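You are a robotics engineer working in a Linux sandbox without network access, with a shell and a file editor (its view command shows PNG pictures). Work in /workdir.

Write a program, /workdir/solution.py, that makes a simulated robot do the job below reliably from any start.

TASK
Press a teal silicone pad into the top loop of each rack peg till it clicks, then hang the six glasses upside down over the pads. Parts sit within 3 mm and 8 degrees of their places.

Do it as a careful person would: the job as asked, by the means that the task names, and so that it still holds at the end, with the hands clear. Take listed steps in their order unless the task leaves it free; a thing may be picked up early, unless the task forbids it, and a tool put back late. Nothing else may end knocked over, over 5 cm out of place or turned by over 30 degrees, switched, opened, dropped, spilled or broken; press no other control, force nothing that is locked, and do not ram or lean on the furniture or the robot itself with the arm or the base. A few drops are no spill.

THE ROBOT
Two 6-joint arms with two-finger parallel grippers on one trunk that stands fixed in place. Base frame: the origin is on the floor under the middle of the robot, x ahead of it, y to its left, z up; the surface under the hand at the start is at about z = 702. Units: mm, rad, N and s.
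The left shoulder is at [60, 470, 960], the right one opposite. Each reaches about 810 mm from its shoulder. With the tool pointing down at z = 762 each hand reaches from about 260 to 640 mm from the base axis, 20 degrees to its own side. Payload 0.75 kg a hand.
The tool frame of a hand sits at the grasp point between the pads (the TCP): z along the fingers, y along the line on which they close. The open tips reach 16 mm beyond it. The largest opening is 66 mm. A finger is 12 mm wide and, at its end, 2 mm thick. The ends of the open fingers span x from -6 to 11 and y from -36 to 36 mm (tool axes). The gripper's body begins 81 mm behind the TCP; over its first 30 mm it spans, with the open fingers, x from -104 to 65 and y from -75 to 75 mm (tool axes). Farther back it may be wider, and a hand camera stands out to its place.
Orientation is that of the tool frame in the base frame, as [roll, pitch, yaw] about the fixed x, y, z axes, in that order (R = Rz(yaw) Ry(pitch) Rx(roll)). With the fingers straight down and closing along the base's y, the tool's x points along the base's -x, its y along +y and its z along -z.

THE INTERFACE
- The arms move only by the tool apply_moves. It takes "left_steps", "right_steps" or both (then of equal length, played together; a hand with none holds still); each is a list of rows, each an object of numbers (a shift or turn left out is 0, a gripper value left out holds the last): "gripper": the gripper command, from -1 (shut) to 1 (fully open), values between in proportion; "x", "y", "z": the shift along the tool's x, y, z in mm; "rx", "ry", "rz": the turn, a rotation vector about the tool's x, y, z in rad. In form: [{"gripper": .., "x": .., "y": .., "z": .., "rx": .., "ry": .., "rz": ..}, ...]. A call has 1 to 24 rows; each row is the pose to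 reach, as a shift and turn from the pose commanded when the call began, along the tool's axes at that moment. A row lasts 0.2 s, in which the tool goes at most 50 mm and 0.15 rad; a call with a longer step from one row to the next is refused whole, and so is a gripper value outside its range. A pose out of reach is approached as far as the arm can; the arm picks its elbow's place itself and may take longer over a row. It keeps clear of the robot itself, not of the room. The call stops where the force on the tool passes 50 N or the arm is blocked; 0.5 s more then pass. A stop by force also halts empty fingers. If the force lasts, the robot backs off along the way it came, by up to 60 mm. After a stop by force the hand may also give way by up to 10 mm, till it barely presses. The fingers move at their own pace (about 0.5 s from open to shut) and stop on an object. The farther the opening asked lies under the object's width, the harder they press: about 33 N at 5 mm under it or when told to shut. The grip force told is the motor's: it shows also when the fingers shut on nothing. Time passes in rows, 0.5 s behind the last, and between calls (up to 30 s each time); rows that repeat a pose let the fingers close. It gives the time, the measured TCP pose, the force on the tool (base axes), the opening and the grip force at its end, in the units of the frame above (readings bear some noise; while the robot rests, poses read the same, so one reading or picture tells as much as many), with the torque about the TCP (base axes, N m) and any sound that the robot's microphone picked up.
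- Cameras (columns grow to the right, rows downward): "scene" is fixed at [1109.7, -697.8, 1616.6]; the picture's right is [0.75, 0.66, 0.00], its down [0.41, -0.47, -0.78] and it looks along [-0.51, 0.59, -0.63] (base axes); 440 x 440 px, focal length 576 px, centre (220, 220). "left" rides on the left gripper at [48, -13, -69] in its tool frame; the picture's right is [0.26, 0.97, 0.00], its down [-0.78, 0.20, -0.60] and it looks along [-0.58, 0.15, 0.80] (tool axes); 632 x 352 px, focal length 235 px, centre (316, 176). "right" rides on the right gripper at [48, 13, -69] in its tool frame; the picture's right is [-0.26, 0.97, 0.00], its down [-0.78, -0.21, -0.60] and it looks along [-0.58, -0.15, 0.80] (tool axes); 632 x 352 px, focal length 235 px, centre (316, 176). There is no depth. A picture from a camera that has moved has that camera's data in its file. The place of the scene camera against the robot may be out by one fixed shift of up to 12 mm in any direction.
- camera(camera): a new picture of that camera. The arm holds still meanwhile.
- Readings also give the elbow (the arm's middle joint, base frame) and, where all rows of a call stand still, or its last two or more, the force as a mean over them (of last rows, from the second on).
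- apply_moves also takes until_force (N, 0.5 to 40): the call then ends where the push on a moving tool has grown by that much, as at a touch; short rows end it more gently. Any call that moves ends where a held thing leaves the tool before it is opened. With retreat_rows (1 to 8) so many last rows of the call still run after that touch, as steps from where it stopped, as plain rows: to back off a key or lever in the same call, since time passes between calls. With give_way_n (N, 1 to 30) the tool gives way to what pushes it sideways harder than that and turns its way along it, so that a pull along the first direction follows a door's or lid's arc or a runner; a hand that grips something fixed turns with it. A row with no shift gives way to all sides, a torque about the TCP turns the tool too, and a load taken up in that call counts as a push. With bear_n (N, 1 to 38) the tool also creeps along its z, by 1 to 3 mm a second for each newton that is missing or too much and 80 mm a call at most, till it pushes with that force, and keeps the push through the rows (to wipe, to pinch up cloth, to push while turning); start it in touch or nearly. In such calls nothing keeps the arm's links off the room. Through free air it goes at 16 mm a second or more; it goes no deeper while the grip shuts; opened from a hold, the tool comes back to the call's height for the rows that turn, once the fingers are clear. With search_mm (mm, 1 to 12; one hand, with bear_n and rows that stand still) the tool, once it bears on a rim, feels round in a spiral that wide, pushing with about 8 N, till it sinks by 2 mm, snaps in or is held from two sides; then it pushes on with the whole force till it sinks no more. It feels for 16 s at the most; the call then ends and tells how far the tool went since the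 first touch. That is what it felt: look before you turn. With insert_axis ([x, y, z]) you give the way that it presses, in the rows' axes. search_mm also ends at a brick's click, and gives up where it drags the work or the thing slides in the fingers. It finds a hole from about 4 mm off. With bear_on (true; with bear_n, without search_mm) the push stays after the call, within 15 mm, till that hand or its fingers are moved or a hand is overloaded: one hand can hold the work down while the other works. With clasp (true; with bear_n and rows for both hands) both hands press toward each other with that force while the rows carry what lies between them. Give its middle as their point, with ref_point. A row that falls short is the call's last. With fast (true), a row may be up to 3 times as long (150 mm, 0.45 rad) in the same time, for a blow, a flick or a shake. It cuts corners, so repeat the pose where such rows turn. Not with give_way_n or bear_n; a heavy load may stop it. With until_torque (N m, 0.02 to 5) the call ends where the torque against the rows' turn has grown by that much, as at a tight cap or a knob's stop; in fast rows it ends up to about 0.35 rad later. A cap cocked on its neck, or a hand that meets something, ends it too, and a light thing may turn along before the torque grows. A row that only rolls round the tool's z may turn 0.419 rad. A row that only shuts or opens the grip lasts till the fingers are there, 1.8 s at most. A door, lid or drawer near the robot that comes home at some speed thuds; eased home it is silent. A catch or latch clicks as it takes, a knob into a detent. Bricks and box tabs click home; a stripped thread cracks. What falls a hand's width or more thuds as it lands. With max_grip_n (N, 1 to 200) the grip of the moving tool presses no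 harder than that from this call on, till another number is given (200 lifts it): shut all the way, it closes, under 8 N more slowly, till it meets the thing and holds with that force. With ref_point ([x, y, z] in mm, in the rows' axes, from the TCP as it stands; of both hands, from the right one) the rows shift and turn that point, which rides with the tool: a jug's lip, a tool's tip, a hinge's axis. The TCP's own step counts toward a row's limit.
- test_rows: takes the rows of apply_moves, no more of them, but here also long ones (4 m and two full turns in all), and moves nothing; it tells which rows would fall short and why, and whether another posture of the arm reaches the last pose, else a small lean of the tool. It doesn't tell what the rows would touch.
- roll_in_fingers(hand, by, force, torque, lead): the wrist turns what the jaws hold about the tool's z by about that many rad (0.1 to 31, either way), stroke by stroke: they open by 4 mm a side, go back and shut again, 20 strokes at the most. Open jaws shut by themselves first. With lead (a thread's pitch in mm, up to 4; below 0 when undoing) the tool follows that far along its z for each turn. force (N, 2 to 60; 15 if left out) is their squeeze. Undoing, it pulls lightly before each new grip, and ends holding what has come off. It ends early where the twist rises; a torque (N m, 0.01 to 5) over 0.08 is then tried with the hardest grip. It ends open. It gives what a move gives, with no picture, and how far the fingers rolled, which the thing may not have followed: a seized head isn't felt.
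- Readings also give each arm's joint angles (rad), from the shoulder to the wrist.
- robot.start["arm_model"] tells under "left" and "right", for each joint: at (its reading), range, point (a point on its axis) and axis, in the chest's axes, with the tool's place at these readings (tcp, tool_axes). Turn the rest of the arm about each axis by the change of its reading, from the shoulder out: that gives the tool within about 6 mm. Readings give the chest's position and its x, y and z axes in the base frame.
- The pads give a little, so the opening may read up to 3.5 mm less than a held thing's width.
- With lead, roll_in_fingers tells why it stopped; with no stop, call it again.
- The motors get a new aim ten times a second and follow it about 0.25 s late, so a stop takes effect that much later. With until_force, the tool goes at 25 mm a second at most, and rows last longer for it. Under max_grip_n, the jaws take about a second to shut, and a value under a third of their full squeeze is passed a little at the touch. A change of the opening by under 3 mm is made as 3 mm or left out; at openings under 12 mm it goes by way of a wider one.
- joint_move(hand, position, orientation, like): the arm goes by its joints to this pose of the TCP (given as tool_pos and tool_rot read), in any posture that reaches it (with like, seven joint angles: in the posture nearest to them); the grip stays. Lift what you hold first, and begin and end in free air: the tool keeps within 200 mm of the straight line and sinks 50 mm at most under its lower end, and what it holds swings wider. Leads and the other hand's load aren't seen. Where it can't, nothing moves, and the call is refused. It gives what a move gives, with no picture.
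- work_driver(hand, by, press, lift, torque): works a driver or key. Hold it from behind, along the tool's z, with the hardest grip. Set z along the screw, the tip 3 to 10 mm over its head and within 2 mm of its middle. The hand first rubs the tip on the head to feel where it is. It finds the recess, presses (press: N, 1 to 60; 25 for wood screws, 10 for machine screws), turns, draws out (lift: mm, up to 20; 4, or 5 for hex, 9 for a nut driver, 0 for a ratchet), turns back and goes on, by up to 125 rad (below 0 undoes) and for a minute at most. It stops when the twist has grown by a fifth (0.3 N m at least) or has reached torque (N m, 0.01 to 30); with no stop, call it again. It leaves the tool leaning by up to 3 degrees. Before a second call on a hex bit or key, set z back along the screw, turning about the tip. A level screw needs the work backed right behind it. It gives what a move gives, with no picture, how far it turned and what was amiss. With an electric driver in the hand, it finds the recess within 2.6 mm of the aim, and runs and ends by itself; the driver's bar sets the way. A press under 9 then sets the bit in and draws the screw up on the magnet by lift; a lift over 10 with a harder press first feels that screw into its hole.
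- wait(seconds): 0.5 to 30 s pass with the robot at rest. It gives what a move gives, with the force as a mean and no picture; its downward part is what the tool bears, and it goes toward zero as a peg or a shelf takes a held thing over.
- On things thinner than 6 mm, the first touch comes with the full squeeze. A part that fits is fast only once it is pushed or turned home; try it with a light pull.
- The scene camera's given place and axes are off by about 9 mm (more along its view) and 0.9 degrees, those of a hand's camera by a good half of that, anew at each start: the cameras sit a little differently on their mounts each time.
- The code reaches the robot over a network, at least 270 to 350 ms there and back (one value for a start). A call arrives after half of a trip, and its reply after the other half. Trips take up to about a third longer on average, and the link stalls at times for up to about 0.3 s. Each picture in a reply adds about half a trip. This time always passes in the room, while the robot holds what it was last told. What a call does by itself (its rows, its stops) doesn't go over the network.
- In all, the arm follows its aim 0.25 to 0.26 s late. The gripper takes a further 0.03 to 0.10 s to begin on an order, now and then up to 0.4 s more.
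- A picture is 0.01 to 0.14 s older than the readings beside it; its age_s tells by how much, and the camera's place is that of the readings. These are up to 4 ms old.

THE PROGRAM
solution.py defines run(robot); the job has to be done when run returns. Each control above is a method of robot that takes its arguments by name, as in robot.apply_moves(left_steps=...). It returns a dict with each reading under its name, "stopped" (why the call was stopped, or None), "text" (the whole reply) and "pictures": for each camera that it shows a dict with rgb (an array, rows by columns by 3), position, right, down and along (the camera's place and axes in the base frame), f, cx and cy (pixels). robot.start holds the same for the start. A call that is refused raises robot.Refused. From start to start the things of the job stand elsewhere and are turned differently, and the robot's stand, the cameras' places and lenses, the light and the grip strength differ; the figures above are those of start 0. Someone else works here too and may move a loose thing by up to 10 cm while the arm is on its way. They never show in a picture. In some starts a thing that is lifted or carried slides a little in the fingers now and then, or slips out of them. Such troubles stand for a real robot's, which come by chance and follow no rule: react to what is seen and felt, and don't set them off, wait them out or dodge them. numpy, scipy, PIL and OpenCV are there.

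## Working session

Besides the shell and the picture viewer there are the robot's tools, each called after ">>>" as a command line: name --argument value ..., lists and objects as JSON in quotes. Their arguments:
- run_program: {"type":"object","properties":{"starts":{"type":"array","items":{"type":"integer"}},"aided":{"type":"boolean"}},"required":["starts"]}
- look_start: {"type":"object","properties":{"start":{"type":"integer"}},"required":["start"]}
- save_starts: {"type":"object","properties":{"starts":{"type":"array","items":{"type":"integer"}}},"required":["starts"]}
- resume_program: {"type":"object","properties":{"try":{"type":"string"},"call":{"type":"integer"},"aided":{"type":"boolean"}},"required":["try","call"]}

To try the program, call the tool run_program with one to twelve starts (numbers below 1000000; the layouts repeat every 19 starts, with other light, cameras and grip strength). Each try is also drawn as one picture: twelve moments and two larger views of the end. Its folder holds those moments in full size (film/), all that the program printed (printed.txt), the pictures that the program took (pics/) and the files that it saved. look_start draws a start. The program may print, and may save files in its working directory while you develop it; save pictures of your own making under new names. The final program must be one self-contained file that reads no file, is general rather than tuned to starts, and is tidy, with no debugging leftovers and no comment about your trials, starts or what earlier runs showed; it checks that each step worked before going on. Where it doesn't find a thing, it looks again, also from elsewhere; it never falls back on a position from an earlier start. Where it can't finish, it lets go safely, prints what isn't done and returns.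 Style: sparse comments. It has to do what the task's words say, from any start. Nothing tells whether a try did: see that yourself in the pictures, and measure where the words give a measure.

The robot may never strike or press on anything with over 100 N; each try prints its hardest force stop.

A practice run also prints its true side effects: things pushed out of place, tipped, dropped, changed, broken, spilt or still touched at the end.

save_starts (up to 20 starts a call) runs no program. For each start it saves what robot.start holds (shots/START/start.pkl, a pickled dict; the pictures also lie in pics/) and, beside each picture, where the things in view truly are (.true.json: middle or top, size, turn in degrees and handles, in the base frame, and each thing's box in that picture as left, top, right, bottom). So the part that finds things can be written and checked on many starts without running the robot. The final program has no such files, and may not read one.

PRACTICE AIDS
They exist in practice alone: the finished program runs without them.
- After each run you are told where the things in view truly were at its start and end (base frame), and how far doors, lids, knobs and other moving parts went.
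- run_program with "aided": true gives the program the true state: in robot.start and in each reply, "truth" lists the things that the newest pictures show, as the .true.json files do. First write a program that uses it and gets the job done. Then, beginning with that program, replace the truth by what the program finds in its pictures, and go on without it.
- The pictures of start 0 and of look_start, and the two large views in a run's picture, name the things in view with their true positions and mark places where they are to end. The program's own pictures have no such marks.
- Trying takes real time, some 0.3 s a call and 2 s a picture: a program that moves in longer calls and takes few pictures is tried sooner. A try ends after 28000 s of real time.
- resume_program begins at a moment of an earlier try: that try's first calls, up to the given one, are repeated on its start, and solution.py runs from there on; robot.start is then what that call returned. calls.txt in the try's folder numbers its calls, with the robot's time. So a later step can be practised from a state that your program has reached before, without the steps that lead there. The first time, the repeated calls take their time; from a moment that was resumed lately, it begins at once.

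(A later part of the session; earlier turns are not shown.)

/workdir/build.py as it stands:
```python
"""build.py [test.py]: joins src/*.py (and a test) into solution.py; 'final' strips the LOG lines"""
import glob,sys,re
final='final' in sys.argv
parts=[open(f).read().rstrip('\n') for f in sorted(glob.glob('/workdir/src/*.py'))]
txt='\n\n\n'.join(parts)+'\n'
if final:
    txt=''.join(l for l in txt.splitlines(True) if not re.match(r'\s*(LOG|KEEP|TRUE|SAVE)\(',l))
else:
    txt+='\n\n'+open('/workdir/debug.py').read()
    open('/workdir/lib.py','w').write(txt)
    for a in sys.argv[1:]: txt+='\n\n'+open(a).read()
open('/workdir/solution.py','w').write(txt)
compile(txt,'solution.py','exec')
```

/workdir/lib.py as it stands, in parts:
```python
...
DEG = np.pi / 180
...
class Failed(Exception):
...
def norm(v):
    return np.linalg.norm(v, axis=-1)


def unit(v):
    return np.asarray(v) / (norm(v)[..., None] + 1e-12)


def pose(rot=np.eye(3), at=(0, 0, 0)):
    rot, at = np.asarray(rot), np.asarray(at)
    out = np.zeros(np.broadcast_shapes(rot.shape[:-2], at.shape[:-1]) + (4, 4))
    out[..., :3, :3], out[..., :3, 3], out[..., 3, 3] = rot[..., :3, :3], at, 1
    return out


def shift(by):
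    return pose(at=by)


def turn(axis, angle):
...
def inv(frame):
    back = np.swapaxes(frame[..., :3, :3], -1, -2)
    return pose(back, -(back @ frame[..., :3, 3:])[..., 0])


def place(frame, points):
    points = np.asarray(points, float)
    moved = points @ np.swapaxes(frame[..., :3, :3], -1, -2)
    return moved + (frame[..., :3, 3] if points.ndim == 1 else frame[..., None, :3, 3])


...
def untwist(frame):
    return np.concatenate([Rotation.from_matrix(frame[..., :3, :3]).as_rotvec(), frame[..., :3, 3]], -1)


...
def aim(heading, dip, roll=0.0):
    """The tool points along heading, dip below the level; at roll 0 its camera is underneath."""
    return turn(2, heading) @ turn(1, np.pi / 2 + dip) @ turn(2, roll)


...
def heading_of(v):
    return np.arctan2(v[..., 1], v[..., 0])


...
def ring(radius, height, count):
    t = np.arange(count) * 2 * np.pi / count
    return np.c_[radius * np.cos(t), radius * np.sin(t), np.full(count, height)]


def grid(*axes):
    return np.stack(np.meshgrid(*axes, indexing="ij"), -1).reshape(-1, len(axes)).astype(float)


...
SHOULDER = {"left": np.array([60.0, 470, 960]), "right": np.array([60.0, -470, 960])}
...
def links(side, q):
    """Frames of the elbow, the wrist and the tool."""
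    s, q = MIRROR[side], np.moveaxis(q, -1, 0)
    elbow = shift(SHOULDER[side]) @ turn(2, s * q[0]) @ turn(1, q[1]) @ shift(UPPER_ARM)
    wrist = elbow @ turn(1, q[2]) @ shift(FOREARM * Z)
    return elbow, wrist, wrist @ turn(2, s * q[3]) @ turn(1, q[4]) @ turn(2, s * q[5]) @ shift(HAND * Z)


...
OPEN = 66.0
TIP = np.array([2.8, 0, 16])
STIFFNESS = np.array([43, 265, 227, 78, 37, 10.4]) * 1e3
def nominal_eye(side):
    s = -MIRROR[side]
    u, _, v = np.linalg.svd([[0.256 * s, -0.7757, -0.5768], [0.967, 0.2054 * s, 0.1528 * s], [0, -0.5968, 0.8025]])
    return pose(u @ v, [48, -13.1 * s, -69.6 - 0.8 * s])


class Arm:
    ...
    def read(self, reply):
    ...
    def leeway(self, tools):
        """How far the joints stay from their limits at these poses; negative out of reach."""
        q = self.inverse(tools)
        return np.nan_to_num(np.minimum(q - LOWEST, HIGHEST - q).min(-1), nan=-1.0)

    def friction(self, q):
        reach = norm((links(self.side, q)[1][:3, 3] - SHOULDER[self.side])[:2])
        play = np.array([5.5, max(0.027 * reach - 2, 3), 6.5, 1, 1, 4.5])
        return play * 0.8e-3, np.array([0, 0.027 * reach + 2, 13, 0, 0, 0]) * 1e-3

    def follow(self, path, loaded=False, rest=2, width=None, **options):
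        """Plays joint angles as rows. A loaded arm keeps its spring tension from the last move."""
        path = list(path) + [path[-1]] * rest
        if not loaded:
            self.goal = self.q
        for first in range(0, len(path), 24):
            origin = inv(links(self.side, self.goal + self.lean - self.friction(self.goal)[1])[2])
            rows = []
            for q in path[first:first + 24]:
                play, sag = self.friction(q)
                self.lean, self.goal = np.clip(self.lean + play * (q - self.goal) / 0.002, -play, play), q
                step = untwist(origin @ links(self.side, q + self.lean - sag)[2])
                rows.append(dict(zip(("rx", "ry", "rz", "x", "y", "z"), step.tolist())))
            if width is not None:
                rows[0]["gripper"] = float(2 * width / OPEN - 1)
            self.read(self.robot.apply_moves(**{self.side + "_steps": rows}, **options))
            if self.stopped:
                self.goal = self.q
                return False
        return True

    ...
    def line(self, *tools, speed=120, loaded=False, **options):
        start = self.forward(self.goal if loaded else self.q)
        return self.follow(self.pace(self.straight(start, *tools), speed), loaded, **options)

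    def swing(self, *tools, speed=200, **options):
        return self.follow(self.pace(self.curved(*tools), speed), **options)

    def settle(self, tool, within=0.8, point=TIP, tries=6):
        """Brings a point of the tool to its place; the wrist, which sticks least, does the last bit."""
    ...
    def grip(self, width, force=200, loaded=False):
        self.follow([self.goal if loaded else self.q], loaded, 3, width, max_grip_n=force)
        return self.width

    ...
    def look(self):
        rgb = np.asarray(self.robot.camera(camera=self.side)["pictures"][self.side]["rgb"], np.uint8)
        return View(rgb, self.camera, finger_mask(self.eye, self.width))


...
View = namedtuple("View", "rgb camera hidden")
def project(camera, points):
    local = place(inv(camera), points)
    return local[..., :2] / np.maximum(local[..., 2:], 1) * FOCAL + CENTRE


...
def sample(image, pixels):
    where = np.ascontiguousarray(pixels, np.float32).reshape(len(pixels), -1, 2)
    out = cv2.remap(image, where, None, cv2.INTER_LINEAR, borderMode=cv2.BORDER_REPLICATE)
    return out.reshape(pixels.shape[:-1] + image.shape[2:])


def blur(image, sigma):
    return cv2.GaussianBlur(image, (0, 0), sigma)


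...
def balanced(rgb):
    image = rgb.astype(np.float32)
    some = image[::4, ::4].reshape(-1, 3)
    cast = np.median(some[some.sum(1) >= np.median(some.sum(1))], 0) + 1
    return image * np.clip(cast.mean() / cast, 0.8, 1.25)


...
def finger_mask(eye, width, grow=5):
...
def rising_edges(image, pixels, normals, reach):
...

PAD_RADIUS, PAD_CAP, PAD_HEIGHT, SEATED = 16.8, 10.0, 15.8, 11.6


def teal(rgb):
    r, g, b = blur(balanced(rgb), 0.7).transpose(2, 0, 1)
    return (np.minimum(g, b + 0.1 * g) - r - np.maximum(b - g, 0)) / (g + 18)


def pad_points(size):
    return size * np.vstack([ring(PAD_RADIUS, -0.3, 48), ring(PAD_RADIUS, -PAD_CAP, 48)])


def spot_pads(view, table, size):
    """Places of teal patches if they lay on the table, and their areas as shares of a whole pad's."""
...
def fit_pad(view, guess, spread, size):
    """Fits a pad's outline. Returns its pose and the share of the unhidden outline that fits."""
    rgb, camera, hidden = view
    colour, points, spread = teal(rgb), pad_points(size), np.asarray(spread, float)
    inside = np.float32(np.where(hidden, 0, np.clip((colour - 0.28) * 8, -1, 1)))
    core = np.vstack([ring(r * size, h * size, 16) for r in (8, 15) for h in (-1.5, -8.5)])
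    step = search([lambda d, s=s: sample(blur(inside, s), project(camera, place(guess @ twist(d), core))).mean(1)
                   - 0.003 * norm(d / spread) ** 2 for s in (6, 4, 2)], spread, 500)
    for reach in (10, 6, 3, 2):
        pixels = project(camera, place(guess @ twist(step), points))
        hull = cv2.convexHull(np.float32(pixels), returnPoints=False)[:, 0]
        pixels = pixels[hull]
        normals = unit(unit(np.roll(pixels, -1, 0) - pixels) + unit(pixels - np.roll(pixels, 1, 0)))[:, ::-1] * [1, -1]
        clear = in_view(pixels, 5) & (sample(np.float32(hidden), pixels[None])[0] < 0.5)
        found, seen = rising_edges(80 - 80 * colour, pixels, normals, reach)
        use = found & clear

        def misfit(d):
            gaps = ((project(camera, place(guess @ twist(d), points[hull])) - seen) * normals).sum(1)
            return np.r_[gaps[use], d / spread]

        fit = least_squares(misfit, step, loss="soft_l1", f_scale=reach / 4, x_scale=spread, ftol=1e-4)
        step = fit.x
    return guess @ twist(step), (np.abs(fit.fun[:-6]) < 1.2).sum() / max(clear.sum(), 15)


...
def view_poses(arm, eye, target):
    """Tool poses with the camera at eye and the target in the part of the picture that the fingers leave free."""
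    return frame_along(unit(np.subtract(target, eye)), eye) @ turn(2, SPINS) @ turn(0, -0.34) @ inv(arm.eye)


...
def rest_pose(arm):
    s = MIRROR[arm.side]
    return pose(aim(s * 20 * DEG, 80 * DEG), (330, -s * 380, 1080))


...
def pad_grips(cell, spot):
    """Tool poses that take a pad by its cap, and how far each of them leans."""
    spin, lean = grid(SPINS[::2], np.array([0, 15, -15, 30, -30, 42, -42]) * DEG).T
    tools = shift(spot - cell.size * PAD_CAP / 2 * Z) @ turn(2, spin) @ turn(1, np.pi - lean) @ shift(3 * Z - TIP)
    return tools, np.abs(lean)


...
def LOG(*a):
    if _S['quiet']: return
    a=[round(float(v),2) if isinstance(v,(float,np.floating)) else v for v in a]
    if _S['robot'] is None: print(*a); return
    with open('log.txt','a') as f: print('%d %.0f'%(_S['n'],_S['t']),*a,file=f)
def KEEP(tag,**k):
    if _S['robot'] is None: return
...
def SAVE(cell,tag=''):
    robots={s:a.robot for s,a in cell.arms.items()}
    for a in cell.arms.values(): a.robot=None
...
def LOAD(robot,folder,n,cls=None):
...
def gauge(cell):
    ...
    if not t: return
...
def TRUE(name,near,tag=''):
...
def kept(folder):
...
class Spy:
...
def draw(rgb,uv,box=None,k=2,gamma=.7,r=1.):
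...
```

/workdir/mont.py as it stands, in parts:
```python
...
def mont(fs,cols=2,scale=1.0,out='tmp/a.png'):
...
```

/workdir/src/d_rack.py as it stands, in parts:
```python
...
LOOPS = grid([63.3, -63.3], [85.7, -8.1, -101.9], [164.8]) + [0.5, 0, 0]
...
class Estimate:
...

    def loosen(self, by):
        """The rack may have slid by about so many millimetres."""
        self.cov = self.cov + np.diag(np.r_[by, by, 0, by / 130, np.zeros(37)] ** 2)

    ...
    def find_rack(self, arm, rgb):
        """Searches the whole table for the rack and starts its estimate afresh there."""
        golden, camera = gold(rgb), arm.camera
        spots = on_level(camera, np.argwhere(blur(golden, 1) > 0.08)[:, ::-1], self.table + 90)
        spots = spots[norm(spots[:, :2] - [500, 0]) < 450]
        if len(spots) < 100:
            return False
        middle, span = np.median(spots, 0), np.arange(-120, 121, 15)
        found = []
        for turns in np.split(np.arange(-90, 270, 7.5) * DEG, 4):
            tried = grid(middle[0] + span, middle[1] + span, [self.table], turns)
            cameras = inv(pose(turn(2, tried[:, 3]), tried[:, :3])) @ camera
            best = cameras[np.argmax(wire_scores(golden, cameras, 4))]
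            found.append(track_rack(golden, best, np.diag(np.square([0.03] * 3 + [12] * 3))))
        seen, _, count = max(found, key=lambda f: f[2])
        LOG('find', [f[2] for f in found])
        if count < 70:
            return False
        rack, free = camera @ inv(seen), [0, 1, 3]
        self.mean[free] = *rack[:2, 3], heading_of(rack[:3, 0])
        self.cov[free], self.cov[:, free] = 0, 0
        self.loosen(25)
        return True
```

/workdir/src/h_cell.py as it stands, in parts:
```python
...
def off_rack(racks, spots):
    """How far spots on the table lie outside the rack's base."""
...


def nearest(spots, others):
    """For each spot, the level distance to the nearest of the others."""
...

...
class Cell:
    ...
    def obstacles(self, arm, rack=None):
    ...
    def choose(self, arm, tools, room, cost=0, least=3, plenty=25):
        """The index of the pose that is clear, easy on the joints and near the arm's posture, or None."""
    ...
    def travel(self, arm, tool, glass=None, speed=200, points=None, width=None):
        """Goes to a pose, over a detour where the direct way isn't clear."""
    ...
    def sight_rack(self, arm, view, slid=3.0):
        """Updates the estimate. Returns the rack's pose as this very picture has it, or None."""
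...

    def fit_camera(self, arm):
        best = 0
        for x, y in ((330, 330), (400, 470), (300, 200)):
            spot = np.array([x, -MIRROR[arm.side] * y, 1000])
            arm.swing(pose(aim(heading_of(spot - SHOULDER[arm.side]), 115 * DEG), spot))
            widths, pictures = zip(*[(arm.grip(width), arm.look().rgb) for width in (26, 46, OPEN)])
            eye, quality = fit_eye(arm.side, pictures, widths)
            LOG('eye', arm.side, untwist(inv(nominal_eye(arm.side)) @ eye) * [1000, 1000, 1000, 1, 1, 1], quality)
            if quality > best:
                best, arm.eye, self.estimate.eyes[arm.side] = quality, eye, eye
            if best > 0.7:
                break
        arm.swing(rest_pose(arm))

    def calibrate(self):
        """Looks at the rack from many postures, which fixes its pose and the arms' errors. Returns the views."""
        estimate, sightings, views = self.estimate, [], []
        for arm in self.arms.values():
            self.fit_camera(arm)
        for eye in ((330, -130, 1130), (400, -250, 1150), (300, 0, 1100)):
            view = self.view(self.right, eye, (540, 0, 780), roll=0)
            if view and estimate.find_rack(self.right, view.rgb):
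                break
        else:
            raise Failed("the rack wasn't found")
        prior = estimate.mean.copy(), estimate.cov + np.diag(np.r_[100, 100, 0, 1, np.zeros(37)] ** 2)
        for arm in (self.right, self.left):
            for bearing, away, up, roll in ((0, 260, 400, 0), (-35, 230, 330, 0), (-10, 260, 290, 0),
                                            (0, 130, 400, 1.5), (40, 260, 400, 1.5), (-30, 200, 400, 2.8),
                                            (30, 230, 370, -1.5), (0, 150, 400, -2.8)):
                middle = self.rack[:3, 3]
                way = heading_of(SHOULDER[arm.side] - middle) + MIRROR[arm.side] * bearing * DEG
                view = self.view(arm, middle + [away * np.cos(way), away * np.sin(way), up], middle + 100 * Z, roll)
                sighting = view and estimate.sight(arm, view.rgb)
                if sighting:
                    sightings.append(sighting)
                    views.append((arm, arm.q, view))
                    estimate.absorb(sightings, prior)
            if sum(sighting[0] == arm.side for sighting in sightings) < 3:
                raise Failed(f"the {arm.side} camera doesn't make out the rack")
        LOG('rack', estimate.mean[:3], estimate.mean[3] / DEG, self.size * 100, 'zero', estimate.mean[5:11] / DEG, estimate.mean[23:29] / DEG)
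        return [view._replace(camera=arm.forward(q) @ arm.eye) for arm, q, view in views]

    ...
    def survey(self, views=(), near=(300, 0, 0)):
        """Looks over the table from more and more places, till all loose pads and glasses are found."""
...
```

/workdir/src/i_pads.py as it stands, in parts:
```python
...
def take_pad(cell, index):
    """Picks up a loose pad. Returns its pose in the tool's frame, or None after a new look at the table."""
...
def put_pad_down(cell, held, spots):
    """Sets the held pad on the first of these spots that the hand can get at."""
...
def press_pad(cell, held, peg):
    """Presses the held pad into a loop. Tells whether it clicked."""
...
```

```bash
cd /workdir && cat > src/j_slide.py <<'E'
# ---- Sliding the rack by the right end of its handle

BAR = np.array([0, -90.0, 198])
BASE = grid([-78, 78], [-122, 0, 122], [0])
TRAIL = 220.0


def dragged(rack, *legs):
    """Poses that the rack passes while its handle is led along straight legs; it trails as a cart does."""
    bar, heading, poses = place(rack, BAR), heading_of(rack[:3, 1]), []
    for stop, count in legs:
        share, back = np.linspace(0, 1, count)[bool(poses):, None], heading_of(bar - stop)
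        headings = back + 2 * np.arctan(np.tan((heading - back) / 2) * np.exp(-share * norm(stop - bar) / TRAIL))
        poses.append(pose(turn(2, headings - np.pi / 2), bar + share[..., None] * (stop - bar)) @ shift(-BAR))
        bar, heading = stop, headings[-1]
    return np.swapaxes(np.concatenate(poses), 0, 1)


def plan_slide(cell):
    """A way that brings all pegs within the right arm's reach, over the part of the table next to the robot."""
    rack, shoulder = cell.rack, SHOULDER["right"]
    inward, onward, reach, bearing = grid([0, 20, 50, 100], [25, 50], [325, 345, 365], np.arange(30, 61, 3) * DEG).T
    via = place(rack, BAR - np.outer(inward, X) - np.outer(onward, Y))
    goal = np.c_[shoulder[0] + reach * np.cos(bearing), shoulder[1] + reach * np.sin(bearing), via[:, 2]]
    ways = dragged(rack, (via, 4), (goal, 13))
    base = place(ways, BASE).reshape(len(ways), -1, 3)
    before = place(inv(rack), base)
    wrists = place(ways[:, -1], LOOPS * [2.1, 1.3, 1]) - shoulder
    cost = norm(wrists[..., :2]).max(1) + 0.1 * (inward + onward) + 3 * np.maximum(255 - base[..., 0].min(1), 0)
    cost += 3 * np.maximum(np.minimum(before[..., 0] + 100, -180 - before[..., 1]), 0).max(1)
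    for spot in cell.glasses:
        cost += 25 * in_the_way(ways, spot, 60)
    return ways[np.argmin(cost)]


def in_the_way(way, spot, margin):
    gaps = off_rack(way, spot)
    return gaps.min(-1) < np.minimum(margin, gaps[..., 0] - 1)


def apart(racks, rack):
    return norm(place(racks, BASE) - place(rack, BASE)).max(-1)


def slide(cell, way):
    """Leads the rack along the way, taking a new hold where the arm's reach or a slip calls for it."""
    arm = cell.right
    roll, lean, flip = grid(np.arange(-40, 21, 10), np.arange(-10, 51, 10), [90, -90]).T * DEG
    holds = shift(cell.size * BAR) @ turn(1, roll) @ turn(0, np.pi + lean) @ turn(2, flip) @ shift(-Z)
    for _ in range(6):
        LOG('slide: off', apart(way[-1], cell.rack), cell.rack[:2, 3], heading_of(cell.rack[:3, 0]) / DEG)
        if apart(way[-1], cell.rack) < 20:
            return
        ahead = way[min(np.argmin(apart(way, cell.rack)) + 1, len(way) - 1):]
        tools = cell.rack @ holds
        runs = np.cumprod(arm.leeway(ahead[:, None] @ holds) > 0.06, 0).sum(0)
        points = cell.obstacles(arm)
        points = points[norm(points - place(cell.rack, cell.size * BAR)) > 36]
        room = np.minimum(cell.room(arm, tools, 30, points=points), cell.room(arm, tools @ shift(-45 * Z), 30))
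        best = cell.choose(arm, tools, np.where(runs > 0, room, -np.inf), 15 * np.abs(roll) + 8 * lean - 10 * runs)
        if best is None:
            raise Failed("the rack's handle is out of reach")
        hold, ahead = holds[best], ahead[:runs[best]]
        LOG('  hold', roll[best] / DEG, lean[best] / DEG, flip[best] / DEG, room[best], runs[best])
        cell.travel(arm, cell.rack @ hold @ shift(-45 * Z), width=30)
        if cell.sight_rack(arm, arm.look()) is None:
            cell.seek_rack()
            continue
        arm.line(cell.rack @ hold, speed=60)
        arm.settle(cell.rack @ hold, within=1.5)
        if 2 < arm.grip(0) < 12:
            for part in np.array_split(ahead, -(-len(ahead) // 5)):
                moved = arm.line(*(part @ hold), speed=50, loaded=True)
                cell.estimate.put(arm.tool @ inv(hold))
                seen = cell.sight_rack(arm, arm.look(), slid=10)
                LOG('  lag', untwist(inv(part[-1]) @ cell.rack) * [57, 57, 57, 1, 1, 1], 'tilt', None if seen is None else seen[:2, 2] / DEG, arm.width, arm.force)
                TRUE('glass rack', cell.rack[:3, 3] + 114.5 * Z)
                TRUE('tray', cell.rack[:3, 3] + 8 * Z)
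                if not moved or seen is None or apart(part[-1], cell.rack) > 60:
                    break
            arm.follow([arm.q])
        arm.grip(30)
        arm.line(arm.tool @ shift(-45 * Z), speed=60)
        if cell.sight_rack(arm, arm.look(), slid=10) is None:
            cell.seek_rack()
    raise Failed("the rack doesn't slide to its place")


def draw_rack_near(cell):
    """Sets aside what lies in the way, then slides the rack. Returns the way that it took."""
    for _ in range(24):
        way = plan_slide(cell)
        pads = [i for i, spot in enumerate(cell.pads) if not pad_can_stay(way, spot[None], 0)[0]]
        glasses = [i for i, spot in enumerate(cell.glasses) if in_the_way(way, spot, 60)]
        LOG('in the way', pads, glasses)
        SAVE(cell)
        if pads:
            held = take_pad(cell, min(pads, key=lambda i: norm(cell.pads[i] - SHOULDER["right"])))
            if held is not None:
                spots = grid(np.arange(255, 420, 12), np.arange(-480, 120, 12), [0])
                spots = spots[pad_can_stay(way, spots, 15)]
                spots = spots[(nearest(spots, cell.pads) > 70) & (nearest(spots, cell.glasses) > 120)]
                put_pad_down(cell, held, spots[np.argsort(spots[:, 0] + 0.1 * spots[:, 1])])
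        else:
            slide(cell, way)
            return way
    raise Failed("the table in front of the rack doesn't come clear")


def pad_can_stay(way, spots, margin):
    gaps = off_rack(way, spots)
    return (gaps.min(0) > 45 + margin) & (gaps[-1] > 60 + margin) & (nearest(spots, SHOULDER["right"]) < 575 - margin)
E
python - <<'E'
p='src/d_rack.py'; s=open(p).read()
s=s.replace('''    def loosen(self, by):''','''    def put(self, rack):
        self.mean[[0, 1, 3]] = *rack[:2, 3], heading_of(rack[:3, 0])

    def loosen(self, by):''').replace('''        rack, free = camera @ inv(seen), [0, 1, 3]
        self.mean[free] = *rack[:2, 3], heading_of(rack[:3, 0])
        self.cov[free], self.cov[:, free] = 0, 0
''','''        self.put(camera @ inv(seen))
        self.cov[[0, 1, 3]], self.cov[:, [0, 1, 3]] = 0, 0
''')
open(p,'w').write(s)
p='src/h_cell.py'; s=open(p).read()
s=s.replace('''        for eye in ((330, -130, 1130), (400, -250, 1150), (300, 0, 1100)):
            view = self.view(self.right, eye, (540, 0, 780), roll=0)
            if view and estimate.find_rack(self.right, view.rgb):
                break
        else:
            raise Failed("the rack wasn't found")
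''','''        self.seek_rack()
''').replace('''    def fit_camera(self, arm):''','''    def seek_rack(self):
        for eye in ((-230, -130, 426), (-160, -250, 446), (-200, 0, 400)):
            middle = self.rack[:3, 3]
            view = self.view(self.right, np.maximum(middle + eye, (280, -400, 0)), middle + 80 * Z, roll=0)
            if view and self.estimate.find_rack(self.right, view.rgb):
                return
        raise Failed("the rack wasn't found")

    def fit_camera(self, arm):''')
open(p,'w').write(s)
E
cat >> src/i_pads.py <<'E'


def fit_pads(cell):
    for _ in range(18):
        SAVE(cell)
        if len(cell.padded) == 6:
            return
        if not cell.pads:
            cell.survey()
        if not cell.pads:
            raise Failed("a pad wasn't found")
        held = take_pad(cell, 0)
        if held is not None and not press_pad(cell, held, min(set(range(6)) - cell.padded)):
            raise Failed("a pad doesn't click in")
E
cat > t/e4.py <<'E'
def run(robot):
    robot=Spy(robot); cell=Cell(robot); views=cell.calibrate(); gauge(cell); cell.survey(views)
    cell.way=draw_rack_near(cell); fit_pads(cell)
E
python build.py t/e4.py
```

```text
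(no output)
```

>>> run_program --starts '[0]' --aided true

```text
start 0: the program crashed; ended at 353 s after 164 calls; force stops 0; side effects: none; picture: runs/033_start0/film.png
truly, at the start (base frame, mm): embossed glass middle [382.0, 405.0, 754.0], turned -75.0 degrees; embossed glass middle [507.0, 433.0, 754.0], turned -70.0 degrees; embossed glass middle [414.0, 233.0, 754.0], turned -18.0 degrees; embossed glass middle [552.0, 224.0, 754.0], turned 31.0 degrees; embossed glass middle [694.0, 382.0, 754.0], turned 76.0 degrees; embossed glass middle [756.0, 221.0, 754.0], turned -162.0 degrees; silicone pad middle [433.0, -37.0, 709.0], turned 77.0 degrees; silicone pad middle [472.0, -287.0, 709.0], turned -97.0 degrees; silicone pad middle [320.0, -17.0, 709.0], turned -104.0 degrees; silicone pad middle [406.0, -137.0, 709.0], turned 27.0 degrees; silicone pad middle [473.0, -222.0, 709.0], turned 86.0 degrees; silicone pad middle [531.0, -302.0, 709.0], turned -85.0 degrees; glass rack middle [574.0, 17.0, 816.0], turned -85.0 degrees; drip tray middle [574.0, 17.0, 709.0], turned -85.0 degrees; folded paper middle [580.0, -283.0, 707.0], its own corners [[577.0, -220.0, 714.0], [576.0, -346.0, 702.0], [583.0, -346.0, 702.0], [583.0, -220.0, 714.0]], 100% lying open
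truly, at the end (base frame, mm): embossed glass middle [382.0, 405.0, 754.0], turned -75.0 degrees; embossed glass middle [507.0, 433.0, 754.0], turned -70.0 degrees; embossed glass middle [414.0, 233.0, 754.0], turned -18.0 degrees; embossed glass middle [552.0, 224.0, 754.0], turned 31.0 degrees; embossed glass middle [694.0, 382.0, 754.0], turned 76.0 degrees; embossed glass middle [756.0, 221.0, 754.0], turned -162.0 degrees; silicone pad middle [256.0, -61.0, 709.0], turned -98.0 degrees; silicone pad middle [320.0, -17.0, 709.0], turned -104.0 degrees; silicone pad middle [253.0, -398.0, 709.0], turned -35.0 degrees; silicone pad middle [252.0, -135.0, 709.0], turned 65.0 degrees; silicone pad middle [531.0, -302.0, 709.0], turned -85.0 degrees; glass rack middle [574.0, 17.0, 816.0], turned -85.0 degrees; drip tray middle [574.0, 17.0, 709.0], turned -85.0 degrees; folded paper middle [580.0, -283.0, 707.0], its own corners [[577.0, -220.0, 714.0], [576.0, -346.0, 702.0], [583.0, -346.0, 702.0], [583.0, -220.0, 714.0]], 100% lying open
truly, parts that move: tea box flap turns from 0 (shut) to 160 (open) degrees: 147.8 at the start, 147.8 to 147.8 on the way, 147.8 at the end
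Traceback (most recent call last):
  File "solution.py", line 1247, in run
    cell.way=draw_rack_near(cell); fit_pads(cell)
             ~~~~~~~~~~~~~~^^^^^^
  File "solution.py", line 1174, in draw_rack_near
    slide(cell, way)
    ~~~~~^^^^^^^^^^^
  File "solution.py", line 1134, in slide
    cell.travel(arm, cell.rack @ hold @ shift(-45 * Z), width=30)
    ~~~~~~~~~~~^^^^^^^^^^^^^^^^^^^^^^^^^^^^^^^^^^^^^^^^^^^^^^^^^^
  File "solution.py", line 831, in travel
    return arm.follow(arm.pace(path, speed), width=width)
           ~~~~~~~~~~^^^^^^^^^^^^^^^^^^^^^^^^^^^^^^^^^^^^
  File "solution.py", line 203, in follow
    self.read(self.robot.apply_moves(**{self.side + "_steps": rows}, **options))
              ~~~~~~~~~~~~~~~~~~~~~~^^^^^^^^^^^^^^^^^^^^^^^^^^^^^^^^^^^^^^^^^^^
  File "solution.py", line 1226, in f
    _S['n']+=1; r=getattr(s._r,k)(**kw); _S['t']=r.get('time',_S['t'])
                  ~~~~~~~~~~~~~~~^^^^^^
Refused: row 15 steps farther than a row can; nothing moved
```

```bash
cd /workdir && cat > L <<'E'
#!/bin/bash
# L [run-prefix] : log without sightings
d=$(ls -d /workdir/runs/${1}* | tail -1); echo $d; grep -v ' sight \|SAVED' $d/log.txt | sed 's/  */ /g; s/\[ /[/g'
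E
chmod +x L; ./L
```

```text
/workdir/runs/033_start0
7 9 eye left [2.6 7.93 -8.68 2.3 0.59 -1.41] 0.97
15 22 eye right [1.6 -9.14 6.91 -5.82 -2.93 13.83] 0.9
18 29 find [146, 145, 56, 87]
56 118 rack [573.86 20.52 701.32] 5.6 99.33 zero [-0.18 -0.84 0.26 -0.21 0.27 3.87] [0.07 0.55 -0.09 0.8 -0.55 -1.19]
56 118 gauge [0.07 -2.47 0.32] 0.6 size 100.0
56 118 glasses [(0.54, 4.4), (0.53, 7.6), (0.49, 2.0), (0.49, 2.0), (0.33, 0.6), (0.25, 0.7), (0.19, 0.7), (0.18, 0.5), (0.17, 2.4)]
66 145 glasses [(0.53, 5.4), (0.51, 10.5), (0.49, 2.0), (0.49, 2.0), (0.33, 0.6), (0.25, 0.7), (0.19, 0.7), (0.18, 0.5), (0.17, 1.4)]
74 165 glasses [(0.55, 6.3), (0.51, 10.7), (0.49, 1.3), (0.49, 2.3), (0.49, 2.0), (0.3, 0.5), (0.25, 0.7), (0.19, 0.7), (0.17, 1.4)]
74 165 survey 22 pads [[433.0, -34.0], [321.0, -15.0], [407.0, -134.0], [473.0, -218.0], [531.0, -296.0], [473.0, -283.0]] glasses [[412.0, 234.0], [549.0, 224.0], [504.0, 433.0], [753.0, 223.0], [690.0, 384.0], [381.0, 404.0]]
74 165 in the way [0, 2, 3, 5] []
76 170 pad [472.84 -283.67 715.04] [-0.63 -1.04 -1.97] 1.0 lean 0.0
81 179 held [0.01 -7.81 0. 0.14 -0.1 -2.82] 1.0 30.8
86 192 in the way [0, 2, 3] []
86 192 detour 0.03
88 196 pad [405.77 -133.76 714.42] [-0.83 0.27 -2.59] 0.98 lean 0.0
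93 205 held [-0. 0. 0. -0. -0. 0.] 0.0 0.0
99 215 glasses [(0.36, 1.3), (0.35, 1.3), (0.22, 1.4), (0.2, 1.2), (0.17, 1.5), (0.17, 0.6), (0.16, 0.9)]
105 227 glasses [(0.44, 1.8), (0.4, 2.2), (0.21, 2.3), (0.19, 2.1), (0.16, 0.8), (0.16, 1.7), (0.16, 1.8), (0.15, 1.9)]
113 244 glasses [(0.54, 1.6), (0.52, 1.4), (0.49, 3.4), (0.46, 2.0), (0.3, 0.7), (0.18, 3.7), (0.17, 3.3), (0.16, 0.9), (0.15, 1.9)]
121 260 glasses [(0.54, 1.6), (0.52, 1.4), (0.49, 2.2), (0.49, 3.4), (0.46, 1.1), (0.45, 1.3), (0.18, 3.9), (0.17, 3.3), (0.17, 0.6)]
121 260 survey 12 pads [[432.0, -35.0], [530.0, -298.0], [472.0, -220.0], [344.0, -125.0], [320.0, -15.0], [255.0, -476.0]] glasses [[504.0, 434.0], [380.0, 406.0], [549.0, 226.0], [412.0, 234.0], [753.0, 223.0], [692.0, 384.0]]
121 260 in the way [0, 2, 3] []
123 266 pad [343.43 -123.8 714.33] [-0.84 1.33 -2.68] 1.0 lean 0.0
129 276 held [0.04 -7.07 0. 1.36 -0.26 -3.3 ] 1.0 30.8
134 289 in the way [0, 2] []
136 292 pad [473.1 -219.07 714.32] [0.66 0.87 -2.69] 1.0 lean 0.0
142 303 held [0.02 -6.08 0. 0.4 -0.28 -3.2 ] 1.0 30.8
142 303 detour 0.05
147 315 in the way [0] []
150 324 pad [432.62 -34.19 714.49] [0.32 0.62 -2.52] 1.0 lean 15.0
157 336 held [-0.03 0.57 0. 0.61 -0.03 -2.5 ] 0.93 30.8
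163 353 in the way [] []
163 353 slide: off 389.56 [573.86 20.52] 5.6
163 353 hold -30.0 10.0 90.0 25.44 15
163 353 detour 0.06
```

```bash
cd /workdir && python - <<'E'
p='src/b_arm.py'; s=open(p).read()
i=s.index("        for first in range(0, len(path), 24):"); j=s.index("            if width is not None:")
s=s[:i]+'''        while path:
            origin = inv(links(self.side, self.goal + self.lean - self.friction(self.goal)[1])[2])
            rows, step = [], np.zeros(6)
            while path and len(rows) < 24 and norm(step[:3]) < 1.8:
                q = path.pop(0)
                play, sag = self.friction(q)
                self.lean, self.goal = np.clip(self.lean + play * (q - self.goal) / 0.002, -play, play), q
                step = untwist(origin @ links(self.side, q + self.lean - sag)[2])
                rows.append(dict(zip(("rx", "ry", "rz", "x", "y", "z"), step.tolist())))
'''+s[j:]
open(p,'w').write(s)
from lib import *
from mont import mont
ims=[]
for k in kept('runs/033_start0'):
    v=View(*k['view']); uv=project(v.camera,place(k['seen'],pad_points(k['size']))); c=uv.mean(0).astype(int)
    ims.append(draw(v.rgb,[uv],(c[0]-60,c[1]-60,c[0]+60,c[1]+60),4,.6,1.2))
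mont([ims[i] for i in (0,1,9)],3)
E
```

```text
(no output)
```

View /workdir/tmp/a.png

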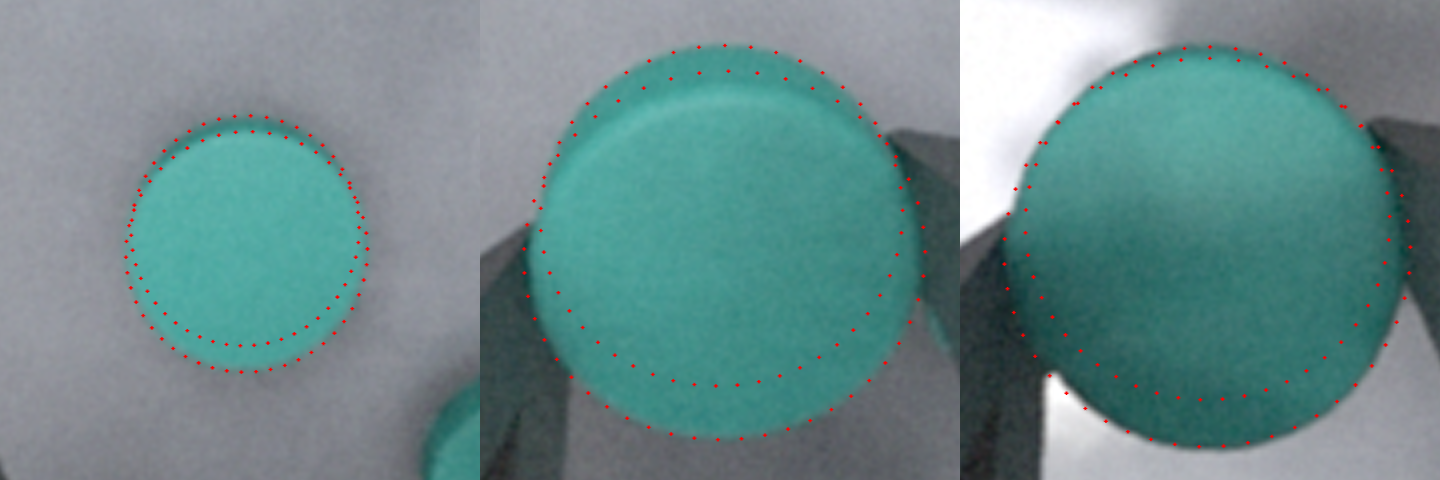

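```bash
cd /workdir && cat > t/o8.py <<'E'
import sys; sys.path.insert(0,'/workdir')
from lib import *
from mont import mont
D=[]
for k in kept('runs/033_start0'):
    if k['tag']=='pad': D.append((View(*k['view']),k['seen'][:2,3],701.3))
for k in kept('runs/030_start1')[:3]:
    v=View(k['rgb'],k['camera'],finger_mask(nominal_eye('right'),66,14))
    for p,s in spot_pads(v,k['table'],1):
        print(p,s)
        if .8<s<1.4: D.append((v,p[:2],k['table']))
def pts(m): return np.vstack([ring(m[0],m[1],64),ring(m[2],m[3],64),ring(m[4],m[5],64),ring(6,m[6],32)])
x=np.r_[16.6,6,16.6,13,15,14.5,15.8,np.concatenate([d[1] for d in D])]; x0=x.copy()
for reach in (14,8,4,3,2,2):
    M=[]
    for i,(v,p,t) in enumerate(D):
        uv=project(v.camera,pts(x)+np.r_[x[7+2*i:9+2*i],t]); h=cv2.convexHull(np.float32(uv),returnPoints=False)[:,0]; uv=uv[h]
        n=unit(unit(np.roll(uv,-1,0)-uv)+unit(uv-np.roll(uv,1,0)))[:,::-1]*[1,-1]
        f,s=rising_edges(80-80*teal(v.rgb),uv,n,reach); f&=sample(np.float32(v.hidden),uv[None])[0]<.5; M.append((h[f],s[f],n[f]))
    def res(x): return np.concatenate([((project(v.camera,pts(x)[h]+np.r_[x[7+2*i:9+2*i],t])-s)*n).sum(1) for i,((v,p,t),(h,s,n)) in enumerate(zip(D,M))]+[(x-x0)[:7]*.3])
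    r=least_squares(res,x,loss='cauchy',f_scale=reach/5); x=r.x; print(x[:7],np.median(abs(r.fun)))
print(x[7:].reshape(-1,2).round(1).tolist())
ims=[]
for i,(v,p,t) in enumerate(D):
    uv=project(v.camera,pts(x)+np.r_[x[7+2*i:9+2*i],t]); c=uv.mean(0).astype(int); w=int(np.ptp(uv[:,0])*.6)
    ims.append((w,draw(v.rgb,[uv],(c[0]-w,c[1]-w*2//3,c[0]+w,c[1]+w*2//3),240/w,.5,1.)))
mont([m for w,m in sorted(ims,key=lambda a:-a[0])[:3]],3)
E
python t/o8.py
```

```text
[ 392.45 -210.89  728.29] 0.9592293669997051
[ 209.7  -245.22  728.29] 1.035879551971384
[363.93 -83.68 728.29] 0.9461091019300094
[ 392.83 -212.76  728.29] 0.9241391678256795
[ 213.13 -245.85  728.29] 1.043547487096263
[368.72 -95.04 728.29] 0.46043332351159305
[ 446.42 -256.11  728.29] 0.7855684115326366
[ 393.09 -221.32  728.29] 0.6352513454721966
[16.69  1.56 16.99 11.08 15.9  12.5  15.8 ] 0.21975350416723133
[16.54  1.42 17.02 11.12 16.09 12.44 15.8 ] 0.2218475962705161
[16.47  1.44 17.04 11.19 16.11 12.46 15.8 ] 0.21191933245992906
[16.45  1.54 17.04 11.23 16.17 12.47 15.8 ] 0.19997868051518605
[16.45  1.68 17.05 11.24 16.16 12.53 15.8 ] 0.19012256926546578
[16.46  1.69 17.05 11.23 16.16 12.54 15.8 ] 0.19042806524343156
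[[473.0, -284.0], [405.9, -133.6], [343.5, -123.7], [473.3, -219.0], [432.4, -34.1], [391.6, -208.5], [205.6, -243.3], [362.5, -79.0], [391.4, -208.6], [206.7, -242.9]]
```

View /workdir/tmp/a.png

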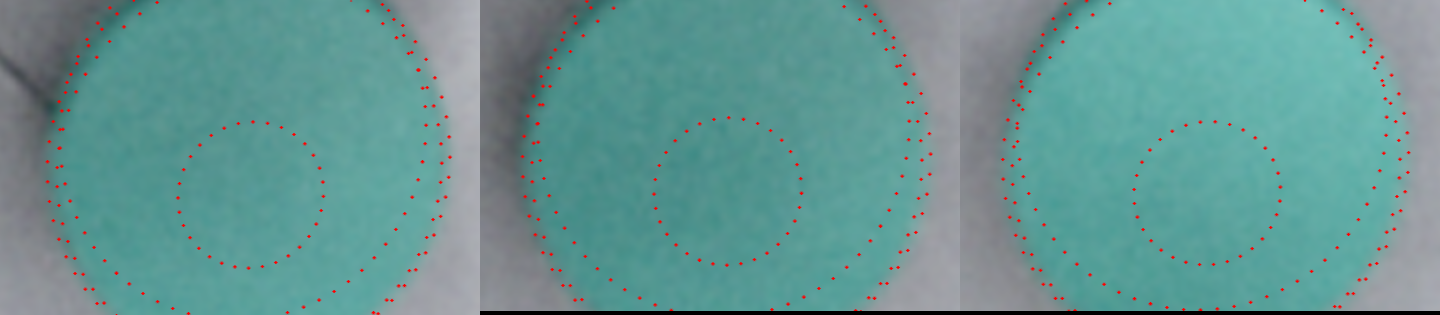

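```bash
cd /workdir && cat > t/e3.py <<'E'
def sideview(L,t,d):
    V=view_poses(L,t+d,t); V=V[L.leeway(V)>.1]; L.swing(V[np.argmax((V@L.eye)[:,2,1])]); return L.look()
def run(robot):
    robot=Spy(robot); c=LOAD(robot,'033_start0',74); L,R=c.left,c.right
    L.swing(pose(aim(-90*DEG,20*DEG,np.pi),(330,130,1130)))
    T=pose(aim(0,90*DEG,np.pi),(330,-100,1000)); R.swing(T)
    KEEP('hand',view=sideview(L,place(T,TIP),[0,130,0]),tool=R.tool,own=R.look())
    L.swing(rest_pose(L))
    c.at_work='right'; c.pads.pop(5); put_pad_down(c,shift([2.8,0,10])@turn(1,np.pi),[np.array([260,-470,0])])
    for p in ((330,-280),(380,-400)):
        T=pose(aim(0.5,90*DEG,np.pi),(*p,c.table+16)); c.travel(R,shift(40*Z)@T,width=10); R.line(shift(5*Z)@T,speed=40)
        for z in (3,1,-1,-3,-5,-7,-9):
            R.line(shift(z*Z)@T,speed=10,loaded=True); LOG(z,place(R.tool,TIP)[2]-c.table,R.force)
        R.line(shift(40*Z)@T)
E
python build.py t/e3.py
```

```text
(no output)
```

>>> resume_program --try "033_start0" --call 81

```text
start 0: the program crashed; ended at 211 s after 11 calls; force stops 0; side effects: peg pad is still touched; picture: runs/034_start0/film.png
truly, at the start (base frame, mm): embossed glass middle [382.0, 405.0, 754.0], turned -75.0 degrees; embossed glass middle [507.0, 433.0, 754.0], turned -70.0 degrees; embossed glass middle [414.0, 233.0, 754.0], turned -18.0 degrees; embossed glass middle [552.0, 224.0, 754.0], turned 31.0 degrees; embossed glass middle [694.0, 382.0, 754.0], turned 76.0 degrees; embossed glass middle [756.0, 221.0, 754.0], turned -162.0 degrees; silicone pad middle [433.0, -37.0, 709.0], turned 77.0 degrees; silicone pad middle [472.0, -287.0, 709.0], turned -97.0 degrees; silicone pad middle [320.0, -17.0, 709.0], turned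 -104.0 degrees; silicone pad middle [406.0, -137.0, 709.0], turned 27.0 degrees; silicone pad middle [473.0, -222.0, 709.0], turned 86.0 degrees; silicone pad middle [531.0, -302.0, 709.0], turned -85.0 degrees; glass rack middle [574.0, 17.0, 816.0], turned -85.0 degrees; drip tray middle [574.0, 17.0, 709.0], turned -85.0 degrees; folded paper middle [580.0, -283.0, 707.0], its own corners [[577.0, -220.0, 714.0], [576.0, -346.0, 702.0], [583.0, -346.0, 702.0], [583.0, -220.0, 714.0]], 100% lying open
truly, at the end (base frame, mm): embossed glass middle [382.0, 405.0, 754.0], turned -75.0 degrees; embossed glass middle [507.0, 433.0, 754.0], turned -70.0 degrees; embossed glass middle [414.0, 233.0, 754.0], turned -18.0 degrees; embossed glass middle [552.0, 224.0, 754.0], turned 31.0 degrees; embossed glass middle [694.0, 382.0, 754.0], turned 76.0 degrees; embossed glass middle [756.0, 221.0, 754.0], turned -162.0 degrees; silicone pad middle [433.0, -37.0, 709.0], turned 77.0 degrees; silicone pad middle [330.0, -102.0, 995.0], turned 133.0 degrees; silicone pad middle [320.0, -17.0, 709.0], turned -104.0 degrees; silicone pad middle [406.0, -137.0, 709.0], turned 27.0 degrees; silicone pad middle [473.0, -222.0, 709.0], turned 86.0 degrees; silicone pad middle [531.0, -302.0, 709.0], turned -85.0 degrees; glass rack middle [574.0, 17.0, 816.0], turned -85.0 degrees; drip tray middle [574.0, 17.0, 709.0], turned -85.0 degrees; folded paper middle [580.0, -283.0, 707.0], its own corners [[577.0, -220.0, 714.0], [576.0, -346.0, 702.0], [583.0, -346.0, 702.0], [583.0, -220.0, 714.0]], 100% lying open
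truly, parts that move: tea box flap turns from 0 (shut) to 160 (open) degrees: 147.8 at the start, 147.8 to 147.8 on the way, 147.8 at the end
Traceback (most recent call last):
  File "solution.py", line 1254, in run
    c.at_work='right'; c.pads.pop(5); put_pad_down(c,shift([2.8,0,10])@turn(1,np.pi),[np.array([260,-470,0])])
                                      ~~~~~~~~~~~~^^^^^^^^^^^^^^^^^^^^^^^^^^^^^^^^^^^^^^^^^^^^^^^^^^^^^^^^^^^^
  File "solution.py", line 1015, in put_pad_down
    raise Failed("there is no free place for a pad")
<run_path>.Failed: there is no free place for a pad
```

```bash
cd /workdir && ./L; python - <<'E'
from lib import *
import glob
from mont import mont
k=kept(sorted(glob.glob('runs/*'))[-1])[0]
v=View(*k['view']); T=k['tool']
G=project(v.camera,place(T,grid(np.arange(-20,21,5)+2.8,[0],np.arange(6,31,5)))); c=G.mean(0).astype(int)
F=project(v.camera,place(T,[(x,s*15.4,z) for x in (-2,7.8) for s in (-1,1) for z in (16,18.5)]))
mont([draw(v.rgb,[G,F],(c[0]-50,c[1]-35,c[0]+50,c[1]+35),9,.6,1.5)[::-1,::-1]],1)
E
```

```text
/workdir/runs/034_start0grep: /workdir/runs/034_start0/log.txt: No such file or directory
```

View /workdir/tmp/a.png

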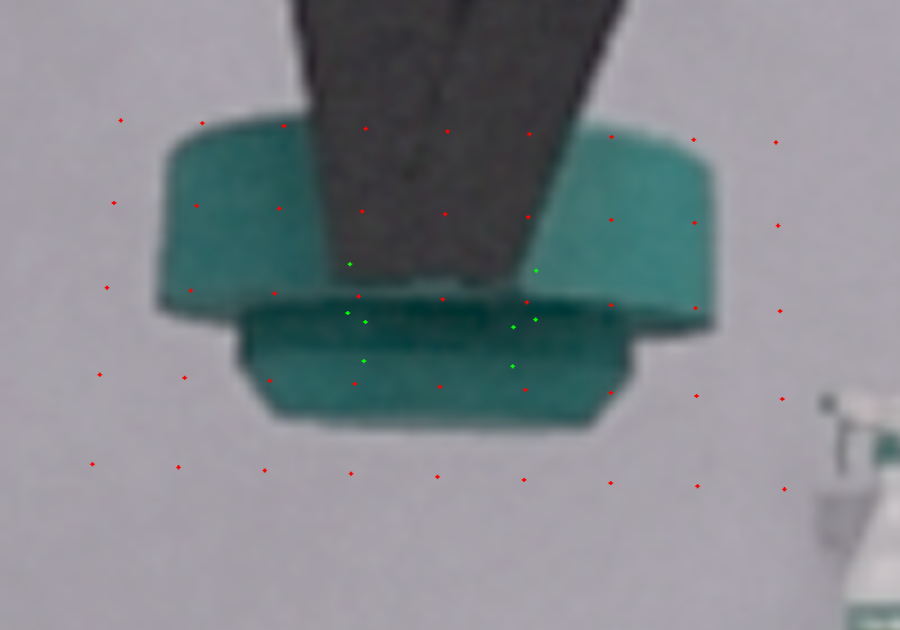

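```bash
cd /workdir && python - <<'E'
p='src/e_pad.py'; s=open(p).read()
s=s.replace("PAD_RADIUS, PAD_CAP, PAD_HEIGHT, SEATED = 16.8, 10.0, 15.8, 11.6","PAD_HEIGHT, SEATED = 16.0, 12.0")
s=s.replace("np.vstack([ring(PAD_RADIUS, -0.3, 48), ring(PAD_RADIUS, -PAD_CAP, 48)])","np.vstack([ring(15.9, -1.2, 48), ring(16.75, -2.2, 48), ring(16.75, -10.8, 48)])")
s=s.replace('''def teal(rgb):
    r, g, b = blur(balanced(rgb), 0.7).transpose(2, 0, 1)
    return (np.minimum(g, b + 0.1 * g) - r - np.maximum(b - g, 0)) / (g + 18)
''','''def teal(rgb):
    r, g, b = blur(balanced(rgb), 0.7).transpose(2, 0, 1)
    return (np.minimum(g, b + 0.1 * g) - r - np.maximum(b - g, 0)) / (g + 18)
''')
s=s.replace('''    for reach in (10, 6, 3, 2):''','''    redness = np.maximum(balanced(rgb) @ np.float32([1.2, -0.6, -0.6]) + 150, 0)
    for reach in (10, 6, 3, 2):''').replace("rising_edges(80 - 80 * colour,","rising_edges(redness,")
open(p,'w').write(s)
p='src/i_pads.py'; s=open(p).read()
s=s.replace("shift(spot - cell.size * PAD_CAP / 2 * Z)","shift(spot - cell.size * 6 * Z)").replace("shift(3 * Z - TIP)","shift(2.7 * Z - TIP)")
open(p,'w').write(s)
p='src/b_arm.py'; s=open(p).read()
s=s.replace("[2.8, 0, 16]","[2.8, 0, 17.5]"); open(p,'w').write(s)
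E
sed -i 's/\[260,-470,0\]/[330,-470,0]/' t/e3.py; python build.py t/e3.py; python - <<'E'
from lib import *
for k in kept('runs/033_start0'):
    v=View(*k['view'])
    if k['tag']=='pad':
        g=shift(np.r_[k['seen'][:2,3],717.3]); s,q=fit_pad(v,g,(.01,.01,.01,4,4,10),1); print('table',s[:3,3]-g[:3,3],q)
    elif k['n']!=93:
        g=pose(turn(2,heading_of(k['seen'][:3,0])),k['seen'][:3,3]); s,q=fit_pad(v,g,(.01,.1,.01,4,4,10),1); print('held',untwist(inv(g)@s)*[57,57,57,1,1,1],q)
E
```

```text
table [ 0.4  -0.76 -3.24] 1.0
held [ 0.02 -9.49  0.   -0.43 -0.2   1.09] 1.0
table [ 0.47  0.77 -3.42] 0.96
table [ 0.48  0.99 -3.76] 0.92
held [ 0.06 -8.2   0.   -0.74  0.06  1.97] 1.0
table [ 0.75  0.24 -3.33] 0.92
held [-0.   -5.62 -0.   -0.38  0.04  1.95] 1.0
table [-0.43  0.12 -2.96] 1.0
held [-0.01 -1.22  0.01  0.02 -0.14  1.47] 0.9333333333333333
```

>>> resume_program --try "033_start0" --call 81

```text
start 0: the program ran to its end; ended at 278 s after 39 calls; force stops 0; side effects: none; picture: runs/035_start0/film.png
truly, at the start (base frame, mm): embossed glass middle [382.0, 405.0, 754.0], turned -75.0 degrees; embossed glass middle [507.0, 433.0, 754.0], turned -70.0 degrees; embossed glass middle [414.0, 233.0, 754.0], turned -18.0 degrees; embossed glass middle [552.0, 224.0, 754.0], turned 31.0 degrees; embossed glass middle [694.0, 382.0, 754.0], turned 76.0 degrees; embossed glass middle [756.0, 221.0, 754.0], turned -162.0 degrees; silicone pad middle [433.0, -37.0, 709.0], turned 77.0 degrees; silicone pad middle [472.0, -287.0, 709.0], turned -97.0 degrees; silicone pad middle [320.0, -17.0, 709.0], turned -104.0 degrees; silicone pad middle [406.0, -137.0, 709.0], turned 27.0 degrees; silicone pad middle [473.0, -222.0, 709.0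], turned 86.0 degrees; silicone pad middle [531.0, -302.0, 709.0], turned -85.0 degrees; glass rack middle [574.0, 17.0, 816.0], turned -85.0 degrees; drip tray middle [574.0, 17.0, 709.0], turned -85.0 degrees; folded paper middle [580.0, -283.0, 707.0], its own corners [[577.0, -220.0, 714.0], [576.0, -346.0, 702.0], [583.0, -346.0, 702.0], [583.0, -220.0, 714.0]], 100% lying open
truly, at the end (base frame, mm): embossed glass middle [382.0, 405.0, 754.0], turned -75.0 degrees; embossed glass middle [507.0, 433.0, 754.0], turned -70.0 degrees; embossed glass middle [414.0, 233.0, 754.0], turned -18.0 degrees; embossed glass middle [552.0, 224.0, 754.0], turned 31.0 degrees; embossed glass middle [694.0, 382.0, 754.0], turned 76.0 degrees; embossed glass middle [756.0, 221.0, 754.0], turned -162.0 degrees; silicone pad middle [433.0, -37.0, 709.0], turned 77.0 degrees; silicone pad middle [329.0, -474.0, 709.0], turned 78.0 degrees; silicone pad middle [320.0, -17.0, 709.0], turned -104.0 degrees; silicone pad middle [406.0, -137.0, 709.0], turned 27.0 degrees; silicone pad middle [473.0, -222.0, 709.0], turned 86.0 degrees; silicone pad middle [531.0, -302.0, 709.0], turned -85.0 degrees; crisp box middle [517.0, -528.0, 724.0], turned -106.0 degrees; folded paper middle [580.0, -283.0, 707.0], its own corners [[577.0, -220.0, 714.0], [576.0, -346.0, 702.0], [583.0, -346.0, 702.0], [583.0, -220.0, 714.0]], 100% lying open; folded paper middle [629.0, -329.0, 705.0], its own corners [[642.0, -268.0, 702.0], [611.0, -388.0, 709.0], [618.0, -390.0, 709.0], [647.0, -270.0, 702.0]], 100% lying open; folded paper middle [645.0, -365.0, 712.0], its own corners [[581.0, -373.0, 713.0], [710.0, -364.0, 714.0], [710.0, -357.0, 714.0], [580.0, -368.0, 712.0]], 100% lying open
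```

```bash
cd /workdir && ./L
```

```text
/workdir/runs/035_start0
93 233 3 3.76 [-4.6 -1.8 2.6]
94 235 1 1.17 [-4. -3. 4.3]
95 237 -1 -1.23 [-5. -2.1 2.8]
96 238 -3 -2.14 [-5.5 -3.9 8.4]
97 240 -5 -2.14 [-7.4 -4.7 15.3]
98 242 -7 -2.23 [-10.6 -5.3 21.9]
99 244 -9 -2.23 [-8.4 -6.1 28.5]
106 265 3 4.32 [-4.1 -2.5 4. ]
107 267 1 2.43 [-3.2 -2.2 2.7]
108 269 -1 0.63 [-3.6 -2.5 4.8]
109 271 -3 -1.68 [-4. -1.2 4.3]
110 273 -5 -2.18 [-8. -2.4 10.8]
111 274 -7 -2.29 [-7.7 -3.5 15.2]
112 276 -9 -2.39 [-9.4 -2.6 22. ]
```

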